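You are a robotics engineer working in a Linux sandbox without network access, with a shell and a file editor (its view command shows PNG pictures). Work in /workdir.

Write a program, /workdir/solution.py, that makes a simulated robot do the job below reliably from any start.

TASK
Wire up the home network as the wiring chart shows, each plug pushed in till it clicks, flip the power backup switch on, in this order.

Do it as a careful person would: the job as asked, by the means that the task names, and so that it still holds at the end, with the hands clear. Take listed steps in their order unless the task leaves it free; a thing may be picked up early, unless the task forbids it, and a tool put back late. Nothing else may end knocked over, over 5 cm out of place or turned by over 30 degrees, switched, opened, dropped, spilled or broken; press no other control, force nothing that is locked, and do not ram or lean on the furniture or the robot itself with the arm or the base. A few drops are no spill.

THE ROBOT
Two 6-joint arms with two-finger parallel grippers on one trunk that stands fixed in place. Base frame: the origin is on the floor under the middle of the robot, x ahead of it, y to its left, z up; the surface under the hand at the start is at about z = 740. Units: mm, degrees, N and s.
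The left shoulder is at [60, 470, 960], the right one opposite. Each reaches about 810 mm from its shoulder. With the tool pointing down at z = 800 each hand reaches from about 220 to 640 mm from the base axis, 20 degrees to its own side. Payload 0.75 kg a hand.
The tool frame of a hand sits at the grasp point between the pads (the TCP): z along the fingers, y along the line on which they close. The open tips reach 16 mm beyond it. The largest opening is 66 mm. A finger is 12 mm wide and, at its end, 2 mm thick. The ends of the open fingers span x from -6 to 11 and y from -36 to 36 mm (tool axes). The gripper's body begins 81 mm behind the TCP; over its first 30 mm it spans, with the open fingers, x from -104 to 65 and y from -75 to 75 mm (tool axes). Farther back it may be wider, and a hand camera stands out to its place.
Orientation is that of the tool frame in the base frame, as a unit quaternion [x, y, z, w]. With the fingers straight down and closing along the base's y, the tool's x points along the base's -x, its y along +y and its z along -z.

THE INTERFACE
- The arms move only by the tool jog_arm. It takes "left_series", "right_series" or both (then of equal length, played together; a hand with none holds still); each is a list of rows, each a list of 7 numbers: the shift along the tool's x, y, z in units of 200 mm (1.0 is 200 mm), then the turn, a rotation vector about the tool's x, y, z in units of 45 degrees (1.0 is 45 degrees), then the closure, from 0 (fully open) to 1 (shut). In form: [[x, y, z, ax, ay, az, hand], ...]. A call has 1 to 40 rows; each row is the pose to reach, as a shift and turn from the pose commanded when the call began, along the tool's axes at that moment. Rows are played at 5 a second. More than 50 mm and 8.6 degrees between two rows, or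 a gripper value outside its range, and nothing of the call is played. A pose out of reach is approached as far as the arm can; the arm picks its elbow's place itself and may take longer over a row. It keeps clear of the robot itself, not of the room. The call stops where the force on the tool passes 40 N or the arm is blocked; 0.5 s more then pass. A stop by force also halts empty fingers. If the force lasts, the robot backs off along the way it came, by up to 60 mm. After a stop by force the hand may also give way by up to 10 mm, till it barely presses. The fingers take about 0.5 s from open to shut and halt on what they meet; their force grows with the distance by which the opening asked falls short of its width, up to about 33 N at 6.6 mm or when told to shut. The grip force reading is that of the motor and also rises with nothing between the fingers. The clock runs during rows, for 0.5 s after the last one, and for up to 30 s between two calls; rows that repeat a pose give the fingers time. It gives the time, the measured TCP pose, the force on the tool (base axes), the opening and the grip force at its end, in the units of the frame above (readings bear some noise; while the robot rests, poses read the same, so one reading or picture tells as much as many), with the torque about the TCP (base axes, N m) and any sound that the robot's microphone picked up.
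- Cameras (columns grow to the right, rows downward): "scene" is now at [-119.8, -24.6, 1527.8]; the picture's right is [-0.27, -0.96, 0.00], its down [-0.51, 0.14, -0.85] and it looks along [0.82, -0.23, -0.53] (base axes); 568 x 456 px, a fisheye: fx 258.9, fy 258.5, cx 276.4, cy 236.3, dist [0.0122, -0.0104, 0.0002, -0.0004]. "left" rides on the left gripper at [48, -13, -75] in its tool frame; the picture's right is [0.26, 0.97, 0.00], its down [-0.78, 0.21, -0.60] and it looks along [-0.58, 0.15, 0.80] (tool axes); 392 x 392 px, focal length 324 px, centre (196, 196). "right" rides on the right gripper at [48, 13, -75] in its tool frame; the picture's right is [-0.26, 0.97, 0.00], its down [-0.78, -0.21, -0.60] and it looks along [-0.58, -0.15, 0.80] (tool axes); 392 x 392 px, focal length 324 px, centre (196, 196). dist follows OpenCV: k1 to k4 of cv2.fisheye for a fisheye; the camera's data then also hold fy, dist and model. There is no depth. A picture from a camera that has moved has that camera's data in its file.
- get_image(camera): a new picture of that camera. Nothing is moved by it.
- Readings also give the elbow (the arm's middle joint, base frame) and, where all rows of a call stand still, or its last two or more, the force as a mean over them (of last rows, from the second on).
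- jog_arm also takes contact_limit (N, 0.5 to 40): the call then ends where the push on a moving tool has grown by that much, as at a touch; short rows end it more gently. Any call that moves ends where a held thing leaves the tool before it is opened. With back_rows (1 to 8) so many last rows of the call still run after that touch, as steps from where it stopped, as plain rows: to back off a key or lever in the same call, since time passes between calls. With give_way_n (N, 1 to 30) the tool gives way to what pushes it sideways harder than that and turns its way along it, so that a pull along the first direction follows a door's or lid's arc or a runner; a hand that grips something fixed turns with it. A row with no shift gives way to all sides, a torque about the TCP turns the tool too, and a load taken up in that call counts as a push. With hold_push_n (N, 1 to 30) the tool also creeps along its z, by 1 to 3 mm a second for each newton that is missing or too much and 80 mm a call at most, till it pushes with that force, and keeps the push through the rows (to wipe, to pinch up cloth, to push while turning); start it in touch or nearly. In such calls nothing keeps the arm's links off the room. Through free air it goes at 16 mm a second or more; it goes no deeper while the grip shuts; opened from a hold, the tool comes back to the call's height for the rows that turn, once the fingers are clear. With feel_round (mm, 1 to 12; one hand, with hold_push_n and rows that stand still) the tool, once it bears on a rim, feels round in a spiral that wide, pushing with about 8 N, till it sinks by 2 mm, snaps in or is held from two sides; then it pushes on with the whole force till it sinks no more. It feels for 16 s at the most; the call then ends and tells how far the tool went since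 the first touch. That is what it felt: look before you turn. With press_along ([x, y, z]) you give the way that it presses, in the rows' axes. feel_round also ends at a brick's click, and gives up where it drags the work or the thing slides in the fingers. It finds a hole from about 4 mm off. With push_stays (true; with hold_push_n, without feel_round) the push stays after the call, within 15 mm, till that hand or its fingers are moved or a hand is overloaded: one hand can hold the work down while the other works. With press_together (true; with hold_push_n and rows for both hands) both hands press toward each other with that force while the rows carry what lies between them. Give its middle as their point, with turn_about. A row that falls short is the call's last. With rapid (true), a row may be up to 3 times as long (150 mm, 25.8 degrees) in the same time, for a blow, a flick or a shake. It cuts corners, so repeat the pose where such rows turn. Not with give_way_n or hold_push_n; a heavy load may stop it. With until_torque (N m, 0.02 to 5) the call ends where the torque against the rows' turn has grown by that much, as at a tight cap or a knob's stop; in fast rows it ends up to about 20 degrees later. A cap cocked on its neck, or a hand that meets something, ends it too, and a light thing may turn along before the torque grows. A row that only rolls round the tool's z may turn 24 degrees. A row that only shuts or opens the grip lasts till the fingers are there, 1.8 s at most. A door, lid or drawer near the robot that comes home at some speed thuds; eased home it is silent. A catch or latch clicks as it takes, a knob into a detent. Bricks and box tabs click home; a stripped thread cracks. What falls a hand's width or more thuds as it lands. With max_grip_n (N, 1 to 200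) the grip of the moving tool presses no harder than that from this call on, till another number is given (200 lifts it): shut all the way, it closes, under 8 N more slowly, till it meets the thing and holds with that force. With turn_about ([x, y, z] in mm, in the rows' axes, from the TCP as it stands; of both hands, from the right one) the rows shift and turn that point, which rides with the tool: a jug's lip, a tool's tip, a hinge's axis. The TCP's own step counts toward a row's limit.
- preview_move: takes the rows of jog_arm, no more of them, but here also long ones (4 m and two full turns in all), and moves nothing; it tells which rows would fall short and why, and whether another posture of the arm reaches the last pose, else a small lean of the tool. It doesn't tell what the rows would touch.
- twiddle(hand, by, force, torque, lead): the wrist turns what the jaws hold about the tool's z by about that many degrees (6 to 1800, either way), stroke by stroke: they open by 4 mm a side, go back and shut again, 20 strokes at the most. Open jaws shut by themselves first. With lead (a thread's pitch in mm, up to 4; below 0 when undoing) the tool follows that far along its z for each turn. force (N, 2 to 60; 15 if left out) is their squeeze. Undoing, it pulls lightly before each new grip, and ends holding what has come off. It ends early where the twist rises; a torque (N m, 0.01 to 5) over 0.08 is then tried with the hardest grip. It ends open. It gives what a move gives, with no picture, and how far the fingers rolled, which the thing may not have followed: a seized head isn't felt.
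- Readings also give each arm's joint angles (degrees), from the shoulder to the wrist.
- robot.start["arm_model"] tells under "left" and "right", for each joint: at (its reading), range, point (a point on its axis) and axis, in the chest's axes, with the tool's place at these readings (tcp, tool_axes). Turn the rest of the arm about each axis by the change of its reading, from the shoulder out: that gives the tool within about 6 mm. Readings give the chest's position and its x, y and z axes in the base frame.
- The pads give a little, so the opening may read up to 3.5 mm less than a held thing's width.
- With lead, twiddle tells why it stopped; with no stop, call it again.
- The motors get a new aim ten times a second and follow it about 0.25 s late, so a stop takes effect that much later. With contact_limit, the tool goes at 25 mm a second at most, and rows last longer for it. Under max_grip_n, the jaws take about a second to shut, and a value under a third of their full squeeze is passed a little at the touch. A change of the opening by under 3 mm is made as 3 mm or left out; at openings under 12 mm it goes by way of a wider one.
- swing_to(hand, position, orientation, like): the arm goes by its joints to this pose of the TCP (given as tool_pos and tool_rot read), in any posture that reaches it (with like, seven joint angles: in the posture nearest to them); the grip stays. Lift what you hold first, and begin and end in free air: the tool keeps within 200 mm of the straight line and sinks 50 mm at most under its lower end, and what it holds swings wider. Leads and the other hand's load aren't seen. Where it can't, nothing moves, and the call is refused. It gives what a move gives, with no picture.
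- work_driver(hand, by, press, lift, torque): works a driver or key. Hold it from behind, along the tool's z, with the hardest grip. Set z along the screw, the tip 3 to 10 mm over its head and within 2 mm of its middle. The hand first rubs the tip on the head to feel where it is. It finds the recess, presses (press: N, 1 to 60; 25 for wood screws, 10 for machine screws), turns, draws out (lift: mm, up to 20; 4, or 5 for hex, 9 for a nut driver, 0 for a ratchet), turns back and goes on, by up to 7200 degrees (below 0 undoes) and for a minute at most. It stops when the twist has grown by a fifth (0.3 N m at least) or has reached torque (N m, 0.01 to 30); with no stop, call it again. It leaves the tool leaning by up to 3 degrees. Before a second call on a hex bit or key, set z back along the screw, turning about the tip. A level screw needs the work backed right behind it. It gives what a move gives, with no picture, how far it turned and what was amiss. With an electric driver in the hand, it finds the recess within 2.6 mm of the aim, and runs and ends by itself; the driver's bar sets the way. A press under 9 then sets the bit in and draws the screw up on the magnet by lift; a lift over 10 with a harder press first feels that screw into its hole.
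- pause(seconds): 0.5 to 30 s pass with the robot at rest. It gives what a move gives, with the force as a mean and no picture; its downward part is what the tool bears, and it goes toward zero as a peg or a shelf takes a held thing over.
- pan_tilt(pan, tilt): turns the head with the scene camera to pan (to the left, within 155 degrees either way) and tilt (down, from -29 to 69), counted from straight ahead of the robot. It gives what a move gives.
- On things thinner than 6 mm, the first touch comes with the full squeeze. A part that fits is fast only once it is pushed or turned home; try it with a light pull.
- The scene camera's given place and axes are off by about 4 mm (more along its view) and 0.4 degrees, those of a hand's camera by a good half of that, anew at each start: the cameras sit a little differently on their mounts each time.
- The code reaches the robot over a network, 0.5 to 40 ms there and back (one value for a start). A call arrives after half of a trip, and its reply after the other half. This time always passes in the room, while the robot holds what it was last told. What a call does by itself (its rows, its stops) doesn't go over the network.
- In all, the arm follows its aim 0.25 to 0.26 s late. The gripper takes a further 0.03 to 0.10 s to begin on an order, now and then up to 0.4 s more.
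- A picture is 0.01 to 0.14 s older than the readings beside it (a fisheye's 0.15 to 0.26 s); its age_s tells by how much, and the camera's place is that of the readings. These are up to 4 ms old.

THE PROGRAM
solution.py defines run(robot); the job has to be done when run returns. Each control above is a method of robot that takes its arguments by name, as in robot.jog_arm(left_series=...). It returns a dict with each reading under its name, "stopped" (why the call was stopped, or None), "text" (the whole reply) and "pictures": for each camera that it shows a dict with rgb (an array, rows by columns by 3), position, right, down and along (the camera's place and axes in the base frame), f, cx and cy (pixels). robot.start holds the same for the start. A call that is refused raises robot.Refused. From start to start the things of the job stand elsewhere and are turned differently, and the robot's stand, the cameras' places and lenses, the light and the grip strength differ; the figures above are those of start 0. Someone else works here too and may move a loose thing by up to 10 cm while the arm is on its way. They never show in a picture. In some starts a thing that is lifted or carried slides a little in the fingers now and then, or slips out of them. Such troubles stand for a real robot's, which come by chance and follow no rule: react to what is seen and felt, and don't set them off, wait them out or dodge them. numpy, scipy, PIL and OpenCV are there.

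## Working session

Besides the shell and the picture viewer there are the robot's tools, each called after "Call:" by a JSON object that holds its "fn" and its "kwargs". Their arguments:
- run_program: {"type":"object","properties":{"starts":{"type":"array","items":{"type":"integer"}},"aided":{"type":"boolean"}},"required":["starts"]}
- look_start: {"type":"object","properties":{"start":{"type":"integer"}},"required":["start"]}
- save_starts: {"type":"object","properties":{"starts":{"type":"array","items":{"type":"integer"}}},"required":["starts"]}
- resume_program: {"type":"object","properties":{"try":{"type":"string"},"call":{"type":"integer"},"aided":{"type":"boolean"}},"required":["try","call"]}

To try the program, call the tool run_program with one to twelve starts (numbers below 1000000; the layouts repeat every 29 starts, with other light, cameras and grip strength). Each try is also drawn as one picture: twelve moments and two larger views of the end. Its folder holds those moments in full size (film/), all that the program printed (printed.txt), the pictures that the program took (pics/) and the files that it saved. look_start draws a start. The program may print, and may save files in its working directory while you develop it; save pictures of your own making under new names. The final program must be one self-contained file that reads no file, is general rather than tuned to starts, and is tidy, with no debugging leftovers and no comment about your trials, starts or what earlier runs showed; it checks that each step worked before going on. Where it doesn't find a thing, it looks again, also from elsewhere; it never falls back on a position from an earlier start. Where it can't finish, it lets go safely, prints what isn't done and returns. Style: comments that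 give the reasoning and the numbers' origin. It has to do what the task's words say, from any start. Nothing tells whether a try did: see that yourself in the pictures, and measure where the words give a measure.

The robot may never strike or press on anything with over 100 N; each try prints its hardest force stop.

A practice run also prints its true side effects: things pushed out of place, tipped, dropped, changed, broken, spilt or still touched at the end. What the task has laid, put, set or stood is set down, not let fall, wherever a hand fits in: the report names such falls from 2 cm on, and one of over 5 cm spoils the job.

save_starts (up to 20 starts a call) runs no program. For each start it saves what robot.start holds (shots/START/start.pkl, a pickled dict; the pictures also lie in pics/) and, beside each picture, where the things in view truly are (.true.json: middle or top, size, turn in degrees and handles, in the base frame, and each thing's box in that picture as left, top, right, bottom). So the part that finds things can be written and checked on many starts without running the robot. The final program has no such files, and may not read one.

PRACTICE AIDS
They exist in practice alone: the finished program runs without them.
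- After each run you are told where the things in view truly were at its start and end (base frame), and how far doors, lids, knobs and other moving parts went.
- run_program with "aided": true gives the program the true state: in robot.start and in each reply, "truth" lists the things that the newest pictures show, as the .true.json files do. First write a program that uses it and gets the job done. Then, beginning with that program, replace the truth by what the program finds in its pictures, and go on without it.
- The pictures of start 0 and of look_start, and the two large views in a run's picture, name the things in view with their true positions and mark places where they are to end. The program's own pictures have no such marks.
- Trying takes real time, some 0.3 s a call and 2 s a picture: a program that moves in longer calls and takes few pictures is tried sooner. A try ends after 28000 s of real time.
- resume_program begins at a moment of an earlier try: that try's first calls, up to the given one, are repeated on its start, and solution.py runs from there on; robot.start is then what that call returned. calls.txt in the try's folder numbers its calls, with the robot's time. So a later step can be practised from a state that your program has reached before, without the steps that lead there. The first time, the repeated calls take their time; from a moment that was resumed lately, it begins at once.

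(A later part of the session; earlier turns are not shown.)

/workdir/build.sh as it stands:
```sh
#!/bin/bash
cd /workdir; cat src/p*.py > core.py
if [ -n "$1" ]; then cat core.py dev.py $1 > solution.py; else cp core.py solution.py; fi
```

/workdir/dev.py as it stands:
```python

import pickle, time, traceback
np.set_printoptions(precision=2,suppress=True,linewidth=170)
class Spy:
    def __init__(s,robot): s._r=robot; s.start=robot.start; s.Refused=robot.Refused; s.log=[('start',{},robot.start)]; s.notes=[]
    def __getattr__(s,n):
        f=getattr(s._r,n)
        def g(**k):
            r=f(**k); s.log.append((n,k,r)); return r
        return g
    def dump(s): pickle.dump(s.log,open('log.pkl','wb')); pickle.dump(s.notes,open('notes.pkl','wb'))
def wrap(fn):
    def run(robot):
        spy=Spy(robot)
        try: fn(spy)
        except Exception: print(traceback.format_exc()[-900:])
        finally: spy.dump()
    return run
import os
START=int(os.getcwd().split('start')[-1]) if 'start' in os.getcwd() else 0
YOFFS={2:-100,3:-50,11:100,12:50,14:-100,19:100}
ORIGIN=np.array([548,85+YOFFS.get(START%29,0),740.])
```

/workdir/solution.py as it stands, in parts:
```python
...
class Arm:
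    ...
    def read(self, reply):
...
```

```bash
cd /workdir && cat src/p3_plugs.py src/p4_plan.py
```

```text
# ------------------------------------------------------------------------------------------------
# Seeing plugs and leads
# ------------------------------------------------------------------------------------------------
# A plug is a rounded box with a metal nose in front and a tapered sleeve behind.  Its frame sits in
# the middle of the box, with x toward the nose.  Sizes come from silhouettes in close pictures.
Shape = namedtuple('Shape', 'width height rounding nose')
SHAPES = {'net': Shape(14, 13, 1.5, 13), 'usb': Shape(16, 10.4, 1.5, 9),
          'dc': Shape(11.4, 11.4, 2.7, 10), 'jack': Shape(10, 10, 2.6, 14)}
BODY, SLEEVE, CABLE = 28.0, 10.0, 4.5
# Each colour relative to the wood, in the plane of log(red / green) and log(blue / green): the
# sector that it falls in (degrees) and how far out it lies.  Shade moves a pixel little in there.
TINTS = {'yellow': (-120, -68, .75), 'orange': (-68, 25, .58), 'purple': (35, 98, .93),
         'blue': (98, 160, 1.15), 'green': (160, 240, .92)}
GREY = np.float32([-.17, .34])  # where black plastic and bare metal lie in that plane
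PLAN = np.stack(np.mgrid[-342:10, -455:465], -1)        # the table before the row, mm by mm
ALONG = np.arange(-22, 27, 2)   # stations along a plug at which its surroundings are noted

# A loose plug: the free room to its left and right, and whether a cable lies over it, by station.
Sighting = namedtuple('Sighting', 'colour pose room covered view')


def shape_of(colour):
    return SHAPES[CHART[colour][0]]


def same_plug(one, other):
    """Whether two Sightings are of one colour and less than a plug's length apart."""
    return one.colour == other.colour and np.linalg.norm((one.pose - other.pose)[:2, 3]) < 25


def ramp(value, low, high):
    return np.clip((value - low) / (high - low), 0, 1)


def lattice(xs, ys, zs):
    return np.stack(np.meshgrid(xs, ys, zs, indexing='ij'), -1).reshape(-1, 3).astype(float)


def plan_at(height):
    return np.dstack([PLAN, np.full(PLAN.shape[:2], height)])


@cache
def solids(colour):
    """Point clouds whose convex hulls are a plug's body, sleeve and nose."""
    shape = shape_of(colour)
    ball = lattice(*[[-1, -.45, -.01, .01, .45, 1]] * 3)
    ball = ball[np.abs(ball).max(1) == 1]
    core = np.array([BODY, shape.width, shape.height]) / 2 - shape.rounding
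    body = np.sign(ball) * core + shape.rounding * ball / np.linalg.norm(ball, axis=1)[:, None]
    around = np.linspace(0, 2 * np.pi, 24, endpoint=False)
    sleeve = [np.c_[x + 0 * around, radius * np.cos(around), radius * np.sin(around)]
              for x, radius in ((-BODY / 2, 4.2), (-BODY / 2 - SLEEVE, 2.8))]
    y, z = np.divide(HOLES[CHART[colour][0]], 2)
    return body, np.vstack(sleeve), lattice([BODY / 2, BODY / 2 + shape.nose], [-y, y], [-z, z])


def silhouette(camera, colour, plug, margin):
    """The pixels that a plug covers, and those within a margin of them."""
    mask = np.zeros((PIXELS, PIXELS), np.uint8)
    for part in solids(colour):
        points = apply(plug, part)
        if apply(inverse(camera), points)[:, 2].min() > 10:
            fill(mask, cv2.convexHull(project(camera, points).astype(np.float32))[:, 0])
    return cv2.dilate(mask, np.ones((2 * margin + 1,) * 2)) > 0


def overlap(plug, other):
    """Whether a plug's middle line runs through another's body, so that both can't be true."""
    line = apply(inverse(other) @ plug, lattice(np.arange(-14, 15, 2), [0], [0]))
    return np.linalg.norm(line / [17, 7, 99], axis=1).min() <= 1


def outside_by(pixels, cloud):
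    """How far pixels lie outside the convex hull of a cloud of pixels (inside: below zero)."""
    hull = cloud[cv2.convexHull(cloud.astype(np.float32), returnPoints=False)[:, 0]]
    edge = np.roll(hull, -1, 0) - hull
    normal = edge[:, ::-1] * [1, -1] / (np.linalg.norm(edge, axis=1)[:, None] + 1e-9)
    return (pixels @ normal.T - (cloud @ normal.T).max(0)).max(1)


class View:
    """A hand picture with its camera's pose, sorted into the leads' colours.

    Only the known pixels count: those not hidden by the fingers or by plugs in their sockets.
    """

    def __init__(self, rgb, camera, known, raised):
        self.camera, self.known, self.raised = camera, known, raised
        way = PIXEL_RAYS @ camera[:3, :3].T
        spot = camera[:3, 3] + way * (camera[2, 3] / np.maximum(-way[..., 2:], 1e-3))
        # The wood reaches from the table's near edge to the board and to the next bench.
        self.table = known & (spot[..., 0] > -342) & (spot[..., 0] < 2) & (spot[..., 1] > -455)
        smooth = cv2.GaussianBlur(rgb.astype(np.float32), (0, 0), .7) + 8     # 8 tames dark noise
        wood = np.median(smooth[self.table if self.table.sum() > 2000 else known], 0)
        light = np.log(smooth / wood)
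        tint = light[..., ::2] - light[..., 1:2]
        hue = (np.degrees(np.arctan2(tint[..., 1], tint[..., 0])) + 120) % 360 - 120
        depth = np.hypot(tint[..., 0], tint[..., 1])
        self.share = {colour: ramp(depth / full, .1, .9) * ramp(hue, low - 6, low + 6)
                      * ramp(hue, high + 6, high - 6)
                      for colour, (low, high, full) in TINTS.items()}
        coloured = np.max(list(self.share.values()), 0)
        # Black plastic may be glossy and shaded wood dark, so black is told by its lack of the
        # wood's warmth.  The wood's own is found by closing over anything narrower than 24 mm.
        warmth = np.exp(light[..., ::2] - GREY) @ np.float32([1, -1])
        size = int(np.clip(24 * FOCAL / camera[2, 3], 15, 91)) | 1
        around = cv2.morphologyEx(cv2.blur(warmth * (known & (coloured < .3)), (3, 3)),
                                  cv2.MORPH_CLOSE, np.ones((size, size)))
        self.share['black'] = (ramp(warmth / np.maximum(around, .05), .85, -.05)
                               * ramp(cv2.dilate(coloured, None), .8, .55)
                               * ramp(light[..., 1], .05, -.2))     # metal is brighter than wood
        # From near, the shade beside a cable is half black; from afar, so is a black cable.
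        black = np.interp(camera[2, 3], (180, 280), (.75, .45))
        self.lead = {colour: share > (black if colour == 'black' else .5)
                     for colour, share in self.share.items()}

    def foreign(self, colour, margin=2):
        """Pixels of other leads, which may lie over a plug of this colour."""
        others = np.max([self.share[name] for name in TINTS if name != colour], 0)
        return cv2.dilate((others > .6).astype(np.uint8), np.ones((2 * margin + 1,) * 2)) > 0

    def usable(self, colour):
        """The pixels that tell where a plug is; only a raised one is seen against the devices."""
        return (self.known if self.raised else self.table) & ~self.foreign(colour)

    def at(self, image, points):
        """An image of this view, read where a 2-D array of points in the row frame appears."""
        return sample(image.astype(np.float32), project(self.camera, points))

    def shows(self, plug):
        """Whether a plug lying there would be in full view, and from steep enough above."""
        way = plug[:3, 3] - self.camera[:3, 3]
        extent = apply(plug, lattice(np.arange(-28, 23, 4), [-9, 0, 9], [0]))
        return self.at(self.known, extent[None]).mean() > .9 and np.hypot(*way[:2]) < -1.7 * way[2]

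    def scale(self, plug):
        """Pixels per mm at a plug."""
        return FOCAL / np.linalg.norm(plug[:3, 3] - self.camera[:3, 3])

    def outside(self, pixels, plug, *parts):
        return np.min([outside_by(pixels, project(self.camera, apply(plug, part)))
                       for part in parts], 0)

    def near_body(self, pixels, colour, plug, margin):
        """The pixels around a plug's body; the far end of the sleeve, where the cable goes on,
        is left out."""
        body, _, nose = solids(colour)
        scale = self.scale(plug)
        pixels = pixels[np.abs(pixels - project(self.camera, plug[:3, 3])).max(1) < 32 * scale]
        near = self.outside(pixels, plug, np.vstack([body, (-BODY / 2 - 4, 0, 0)])) < margin * scale
        if colour == 'black':           # the metal nose may look black as well
            near &= self.outside(pixels, plug, nose + [3, 0, 0]) > .5 * scale
        return pixels[near]

    def outline(self, colour):
        """The places between pixels at which a colour ends, other than behind something."""
        share, known = self.share[colour], self.usable(colour)
        edges = []
        for s, k, order in ((share, known, 1), (share.T, known.T, -1)):
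            row, column = np.nonzero(((s[:, 1:] > .5) != (s[:, :-1] > .5)) & k[:, 1:] & k[:, :-1])
            a, b = s[row, column], s[row, column + 1]
            edges.append(np.c_[column + (.5 - a) / (b - a), row][:, ::order])
        return np.vstack(edges)

    def agreement(self, colour, plug):
        """How well a plug in this pose agrees with the picture, from 0 to 1."""
        pixels = np.argwhere(self.usable(colour)[::2, ::2])[:, ::-1] * 2
        pixels = self.near_body(pixels, colour, plug, 3)
        model = self.outside(pixels, plug, *solids(colour)[:2]) < 0
        seen = self.share[colour][pixels[:, 1], pixels[:, 0]] > .5
        # At least 160 square mm of it have to show; a pixel here stands for four.
        return (model & seen).sum() / max((model | seen).sum(), 40 * self.scale(plug) ** 2)

    def tail(self, signs, plug):
        """How clearly a cable runs on from a plug's sleeve, bent by up to 40 degrees: -1 to 1."""
        end = (*apply(plug, (-BODY / 2 - SLEEVE + 2, 0, 0))[:2], CABLE - 1)
        line = lattice(-np.arange(4, 26, 2), [0], [0])
        lines = [apply(pose(end, turn(z=heading(plug) + bend)), line) for bend in range(-40, 41, 5)]
        return self.at(signs, np.array(lines)).mean(1).max()

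    def loose_plugs(self, colour):
        """The plugs of a colour that lie on the table."""
        shape = shape_of(colour)
        signs = (2 * ramp(self.share[colour], .35, .6) - 1) * self.usable(colour)
        plan = self.at(signs, plan_at(shape.height / 2))
        # Only a plug is 7 mm wide; there its pattern is tried in all directions: the colour on
        # the body and behind it, none of it beside the body and ahead of it.
        spots = np.argwhere(cv2.blur(plan, (7, 7))[::2, ::2] > .7)[:2000] * 2
        if not len(spots):
            return []
        w = shape.width / 2
        zones = [(np.arange(-12, 13, 2), np.linspace(1.5 - w, w - 1.5, 4), .4),
                 (np.arange(-32, -15, 2), [-1, 1], .15), (np.arange(20, 33, 2), [-3, 0, 3], -.25),
                 (np.arange(-22, 12, 4), [-w - 4, w + 4], -.2)]
        pattern = np.vstack([lattice(xs, ys, [weight / len(xs) / len(ys)])
                             for xs, ys, weight in zones])
        yaws = np.arange(-180, 180, 10)
        scores = np.array([sample(plan, (spots[:, None] + pattern[:, :2] @ turn(z=yaw)[:2, :2].T)
                                  [..., ::-1]) @ pattern[:, 2] for yaw in yaws])
        fits, found = [], []
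        while scores.max() > .5 and len(fits) < 12:
            k, n = np.unravel_index(scores.argmax(), scores.shape)
            guess = pose((*PLAN[tuple(spots[n])], 0), turn(z=yaws[k]))
            plug, agreement = fit_lying(colour, [self], guess, lean=2)
            # A shiny nose may pass for the sleeve, so the cable decides which end is which.
            merit = agreement + scores[k, n] / 2 + self.tail(signs, plug) / 10
            fits.append((merit, agreement, plug))
            scores[np.ix_(np.cos(np.radians(yaws - yaws[k])) > 0,
                          np.linalg.norm(spots - spots[n], axis=1) < 12)] = 0
        for _, agreement, plug in sorted(fits, key=lambda fit: -fit[0]):
            if agreement > .7 and not any(overlap(plug, other) for other in found):
                found.append(plug)
        return [self.sighting(colour, plug) for plug in found if self.shows(plug)]

    def sighting(self, colour, plug):
        shape = shape_of(colour)
        others = (np.any(list(self.lead.values()), 0) & self.table
                  & ~silhouette(self.camera, colour, plug, 2))
        flat = pose((*plug[:2, 3], 0), turn(z=heading(plug)))
        away = np.arange(15)
        room = []
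        for side in (1, -1):
            flank = apply(flat, lattice(ALONG, side * (shape.width / 2 + away), [CABLE / 2]))
            taken = self.at(others, flank.reshape(len(ALONG), -1, 3)) > .5
            taken = taken[:, 1:] & taken[:, :-1]        # anything thinner is a rim of shadow
            room.append(np.where(taken.any(1), taken.argmax(1), away[-1]))
        top = lattice(np.minimum(ALONG, BODY / 2 + shape.nose - 2), [-3, 0, 3], [shape.height + 1])
        # Sleeve and nose are thin, so a cable that passes under them shows right beside them.
        top[np.abs(top[:, 0]) > BODY / 2] *= (1, 0, .65)
        top = apply(flat, top).reshape(len(ALONG), -1, 3)
        covered = self.at(self.foreign(colour, 0), top).max(1) > .5
        if colour != 'black':           # near the nose, black can't be told from its metal
            covered |= (self.at(self.lead['black'], top).max(1) > .5) & (ALONG < BODY / 2 - 3)
        return Sighting(colour, plug, np.array(room), covered, self)


def fit_plug(colour, views, place, prior, sigma, reach=3.0):
    """Fits the numbers that place() makes a pose of to a plug's outline in some views.

    The prior may be up to `reach` mm off.  Returns the pose and its agreement with the pictures.
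    """
    parts, outlines = solids(colour)[:2], [view.outline(colour) for view in views]
    # Blur and shade swell or shrink an outline by about half a pixel; that is fitted along.
    x = prior = np.r_[prior, np.zeros(len(views))]
    sigma = np.r_[sigma, np.full(len(views), .5)]
    coarse = np.array([1, .7, .5, .35]) * reach * views[-1].scale(place(*x[:6]))
    for margin, scales in ((reach + 4, coarse), (4, (1.5, 1, .7, .7))):
        near = [view.near_body(outline, colour, place(*x[:6]), margin)
                for view, outline in zip(views, outlines)]

        def residuals(x):
            return np.concatenate([view.outside(pixels, place(*x[:6]), *parts) - swell
                                   for view, pixels, swell in zip(views, near, x[6:])])

        # Neighbouring points of an outline share their errors: all together count as some 30.
        weight = np.sqrt(30 * len(views) / (sum(map(len, near)) + 1))
        x = robust_fit(residuals, x, prior, sigma * weight, scales)
    plug = place(*x[:6])
    return plug, np.mean([view.agreement(colour, plug) for view in views])


def fit_lying(colour, views, guess, lean, roll=0.0):
    """Fits a loose plug, which its cable may tilt by about `lean` and roll by twice that."""
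    def resting(x, y, lift, roll, tilt, yaw):
        axes = turn(z=yaw) @ turn(y=tilt) @ turn(x=roll)
        lowest = (np.vstack(solids(colour)) @ axes[2]).min()
        return pose((x, y, max(lift, lift / 10) - lowest), axes)     # it can't sink into the table

    return fit_plug(colour, views, resting, (*guess[:2, 3], 0, roll, 0, heading(guess)),
                    (5, 5, lean / 8, 2 * lean, lean, 10))


def fit_held(colour, view, plug, doubt=1.5):
    """Fits a plug in the fingers.  One picture tells little about its distance, so that is kept."""
    sight = apply(inverse(plug), view.camera[:3, 3])
    axes = turn(y=np.degrees(np.arctan2(sight[0], sight[2])))
    return fit_plug(colour, [view], lambda *x: plug @ pose(axes @ x[:3], turn(*x[3:])), np.zeros(6),
                    (doubt, .5, doubt / 10, .5, doubt, 1.5), 2 * doubt)


def fit_seated(colour, view, plug):
    """How far a plug is drawn out of the socket in which it had this pose, and the agreement."""
    # A glossy device mirrors the plug and makes it look longer, so its front end is left out.
    front, view = np.zeros((PIXELS, PIXELS), np.uint8), copy(view)
    corners = apply(plug, [(7, -25, 0), (7, 25, 0), (50, 25, 0), (50, -25, 0)])
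    fill(front, project(view.camera, corners))
    view.known = view.known & (front == 0)

    def hanging(gap, y, z, *angles):    # the farther out it is, the more it can turn in the mouth
        return plug @ pose((BODY / 2, y, z), turn(*angles)) @ pose((-BODY / 2 - gap, 0, 0))

    # A fit finds only a pose near its guess.  The plug counts as out only if that fits better.
    fits = [(*fit_plug(colour, [view], hanging, (gap, 0, 0, 0, 0, 0),
                       (3, 1, .3, 1, 1 + gap / 2, 1 + gap), 4), gap) for gap in (0, 5, 9)]
    seen, agreement, _ = max(fits, key=lambda fit: fit[1] - .005 * fit[2])
    return -(inverse(plug) @ seen)[0, 3], agreement

# ------------------------------------------------------------------------------------------------
# Planning grasps
# ------------------------------------------------------------------------------------------------
# At a pitch of 22 the fingers' front edges are upright and stay clear of a device's front; at 42
# the back of the hand is still 15 mm over the cables.  The more pitch, the farther the reach; near
# the shoulder it takes less, or the wrist would be straight.
PITCHES = (22, 26, 30, 34, 38, 42, 14)
# Held this high, a lead's other end is off the table.
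HANGING = {'dc': 360, 'usb': 400, 'jack': 420, 'net': 470}
# A way to take a plug.  With no socket it serves only to lay the plug down in a better place.
# Costs, here and below, only rank choices.  Their yardstick: laying a plug down and taking it
# again costs 2, a grip by its top alone 3, and one that is likely to catch a cable 6.
Grasp = namedtuple('Grasp', 'cost arm tool opening socket')


def home(socket):
    """The pose of a plug that is pushed home: its body touches the device."""
    return pose((-BODY / 2, SOCKET_Y[socket], SOCKET_Z))


def outward(colour, socket):
    """1 for the left one of a lead's two sockets, -1 for the right one."""
    return 1 if socket == CHART[colour][1] else -1


def hanging_place(end, side):
    """The y at which a lead is let down, to be laid out toward y = end: 290 mm before that, but
    within the free part of the table."""
    return np.clip(end - 290 * side, -400, 400)


def landing(end, side):
    """Where that lead's free end comes to lie."""
    return np.array([-200, hanging_place(end, side) + 100 * side])


def keyed(colour):
    return CHART[colour][0] in ('net', 'usb')


def hold(colour, pitch, along=0.0):
    """The tool in the frame of a plug, with the fingertips 1.2 mm over the plug's underside."""
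    tips = apply(tool_pose((0, 0, 0), 0, pitch), FINGER[2:4])
    return tool_pose((along - tips[:, 0].mean(), 0,
                      1.2 - shape_of(colour).height / 2 - tips[:, 2].min()), 0, pitch)


def lowest_tip(tool, opening):
    return min(apply(tool, finger_outline(opening, side)[1:4])[:, 2].min() for side in (-1, 1))


def roll_of(plug):
    return np.degrees(np.arctan2(plug[2, 1], plug[2, 2]))


def hand_points(opening):
    """Points on the fingers and on the gripper's body, in tool axes, from the description."""
    fingers = [lattice(np.linspace(-2 - 35 * t, TIP_BACK + 19.5 * t, 3),
                       np.outer([-1, 1], opening / 2 + np.array([0, 2.1 + 40 * t])).ravel(),
                       [TIP_Z - (TIP_Z + 81) * t]) for t in np.linspace(0, 1, 14)]
    body = lattice(np.linspace(-104, 68, 9), np.linspace(-75, 75, 9), [-78, -111])
    return np.vstack(fingers + [body])


def obstacles(sockets):
    """Boxes (low and high corner) that the hand keeps out of, given the sockets that hold plugs."""
    boxes = [[(0, d.y - d.width / 2, 0), (d.depth, d.y + d.width / 2, BOARD + d.height + 3)]
             for d in DEVICES.values()]
    boxes += [[(4, -438, 0), (115, 338, BOARD)],
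              [(85, -90, 0), (115, 90, 135)],           # the router's aerials
              [(135, -999, 0), (999, 999, 400)],        # the chart behind the row
              [(-400, 465, 0), (135, 999, 65)]]         # other people's things to the left
    boxes += [[(-BODY - SLEEVE, SOCKET_Y[s] - 8, SOCKET_Z - 7), (0, SOCKET_Y[s] + 8, SOCKET_Z + 7)]
              for s in sockets]
    return np.array(boxes, float)


def collides(tool, opening, boxes, margin=2.0):
    points = apply(tool, hand_points(opening))[:, None]
    return bool(((points > boxes[:, 0] - margin) & (points < boxes[:, 1] + margin)).all(-1).any())


def finger_places(sighting):
    """Where the fingers may come down: cost, place along the plug, height, room left and right."""
    places, covered = [], sighting.covered
    # With cables over both of its ends, a plug can't slip out either way.
    pinned = covered[ALONG < -8].any() and covered[ALONG > 8].any()
    for along in (0, -3, 3, -6, 6, -9):
        under = (ALONG >= along - 10) & (ALONG <= along + 7)    # a finger's length at cable height
        room = sighting.room[:, under].min(1)
        cost = abs(along) / 20 + 6 * (covered[under].any() or pinned) + covered.any()
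        if room.min() >= 4:     # enough for the tip, whose slanted back then pushes a cable away
            places.append((cost + max(0, 9 - room.min()) / 4, along, 1.2, np.clip(room - 2, 2, 8)))
        places.append((cost + 3 - room.min() / 10, along, CABLE + .7, np.array([5, 5])))
    return places


def tool_at(sighting, pitch, along, low, room):
    """The tool's pose and opening for taking a plug, with the fingertips `low` over the table."""
    shape, roll = shape_of(sighting.colour), roll_of(sighting.pose)
    # The fingers right a plug that is rolled by 20 degrees but jam on its corners from 30 on, so
    # the hand leans by the rest; at 40 degrees the gripper's body comes down to the cables.
    lean = np.sign(roll) * np.clip(abs(roll) - 18, 0, 40)
    rest = np.radians(abs(roll - lean))
    room = np.minimum(room, max(4, 8 - abs(lean) / 2))
    width = shape.width * np.cos(rest) + (shape.height - 2 * shape.rounding) * np.sin(rest)
    opening = width + room.sum()
    frame = sighting.pose @ pose(axes=turn(x=lean - roll)) @ pose((0, (room[0] - room[1]) / 2, 0))
    tool = frame @ hold(sighting.colour, pitch, along)
    lift = max(0, low - lowest_tip(tool, opening))
    return pose(frame[:3, 2] / frame[2, 2] * lift) @ tool, opening


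# ------------------------------------------------------------------------------------------------
# Planning to drag a lead
# ------------------------------------------------------------------------------------------------
# A loose lead lies as a U.  Pinched at its bend and dragged, it follows like a trailer.  A Drag
# holds the bend's places, how far the U has turned at each, and how far it is pushed together.
Drag = namedtuple('Drag', 'places turns squeeze')
EDGE = -330                     # the bend stays on the table, whose near edge is at -348


def on_plan(image, places, outside=0.0):
    """A map of the table, read at an array of places."""
    cells = np.atleast_2d(places) - PLAN[0, 0]
    return sample(image.astype(np.float32), cells[None, :, ::-1], outside)[0]


def distance_to(mask):
    return cv2.distanceTransform(np.uint8(mask < .5), cv2.DIST_L2, 3)


def widened(mask, by):
    return distance_to(mask) <= by


def circle(place, radius):
    """A map of the table that marks all within a radius of a place."""
    return np.linalg.norm(PLAN - place, axis=-1) < radius


def under_loop(colour):
    """The part of the table that a lead hangs over when both its ends are plugged in."""
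    left, right = (SOCKET_Y[socket] for socket in CHART[colour][1:])
    # Finished loops reach 165 to 195 mm out from the row, and bulge to a width of 90 mm at least.
    size = (190, max(45, (left - right) / 2))
    inside = ((np.abs(PLAN - [0, (left + right) / 2]) / size) ** 2.5).sum(-1) < 1
    # Near the row the cables are high, where the fingers are 30 mm wider than at their tips.
    return inside | (PLAN[..., 0] > -100) & (PLAN[..., 1] < left + 35) & (PLAN[..., 1] > right - 35)


def cable_behind(trace, plug):
    """Places 5 mm apart along the first 150 mm of a plug's cable, and its direction at each.

    Where another lead hides the cable, it is taken to run straight on.
    """
    places, yaws = [apply(plug, (-BODY / 2 - SLEEVE, 0, 0))[:2]], [heading(plug) + 180]
    bends = np.arange(-30, 31, 5)
    for _ in range(30):
        ways = toward(yaws[-1] + bends)
        probes = places[-1] + ways[:, None] * np.arange(3, 19, 2)[:, None]
        seen = on_plan(trace, probes.reshape(-1, 2)).reshape(len(bends), -1).mean(1)
        best = np.argmax(seen - np.abs(bends) / 150)
        places.append(places[-1] + 5 * ways[best])
        yaws.append(yaws[-1] + .7 * bends[best])
    count = 1 + np.flatnonzero(np.r_[True, on_plan(trace, places)[1:] > .5])[-1]
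    return np.array(places[:count]), np.array(yaws[:count])


def drags(bend, front):
    """Ways to drag a U by its bend: back along its length, and then to either side."""
    length = np.linalg.norm(front - bend)
    ahead = (front - bend) / length
    for x, aside in lattice(EDGE + np.array([0, 25, 50, 80]), np.arange(-330, 331, 30), [0])[:, :2]:
        corner = bend - ahead * max(0, bend[0] - x) / max(.7, ahead[0])
        places = np.vstack([np.linspace(bend, corner, 8)[:-1],
                            np.linspace(corner, (x, corner[1] + aside), 25)])
        turns, squeeze, trailing = [], 0, front
        for place in places:
            way = trailing - place
            squeeze = max(squeeze, length - np.linalg.norm(way))
            trailing = place + way * min(1, length / np.linalg.norm(way))
            turns.append(np.degrees(np.arctan2(way @ [-ahead[1], ahead[0]], way @ ahead)))
        yield Drag(places, np.array(turns), squeeze)


def dragged(points, drag, k=-1):
    """Where points of the U are at a step of the drag."""
    return drag.places[k] + (points - drag.places[0]) @ turn(z=drag.turns[k])[:2, :2].T


def pinch(place, yaw, pitch, lean):
    """The tool with its fingertips on the table at a place, leaning toward the row by `lean`."""
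    tool = pose(axes=turn(y=lean)) @ tool_pose((0, 0, 0), yaw, pitch)
    lowest = min(apply(tool, FINGER[2:4]), key=lambda corner: corner[2])
    return pose((*place, 0) - lowest) @ tool
```

```bash
cd /workdir && ./build.sh && cp solution.py final_047.py && wc solution.py && awk 'length>100{print FILENAME": "FNR}' solution.py; grep -n -i -E "truth|open\(|pickle|trial[s ]|start [0-9]|earlier|debug|TODO" solution.py; python -c "import ast;ast.parse(open('solution.py').read());print('ok')"; python -m pyflakes solution.py 2>&1 | head; ls runs | sed 's/.*start//' | sort -n | tail -3
```

```text
  2380  15862 123516 solution.py
457:            trial = row @ pose(axes=turn(z=yaw))
2279:            todo = [colour for colour in CHART if self.open_sockets(colour) and tries[colour] < 6]
2281:                   if socket in self.seated and (gap > 2 or not todo) and tries[socket] < 4]
2283:                if self.popped() or (gaps is None and not todo):
2290:                elif todo:              # a hard lead waits till the others are out of its way
2291:                    colour, gaps = min(todo, key=lambda colour: put_off[colour]), None
ok
python3.13: No module named pyflakes
2427
2428
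2429
```

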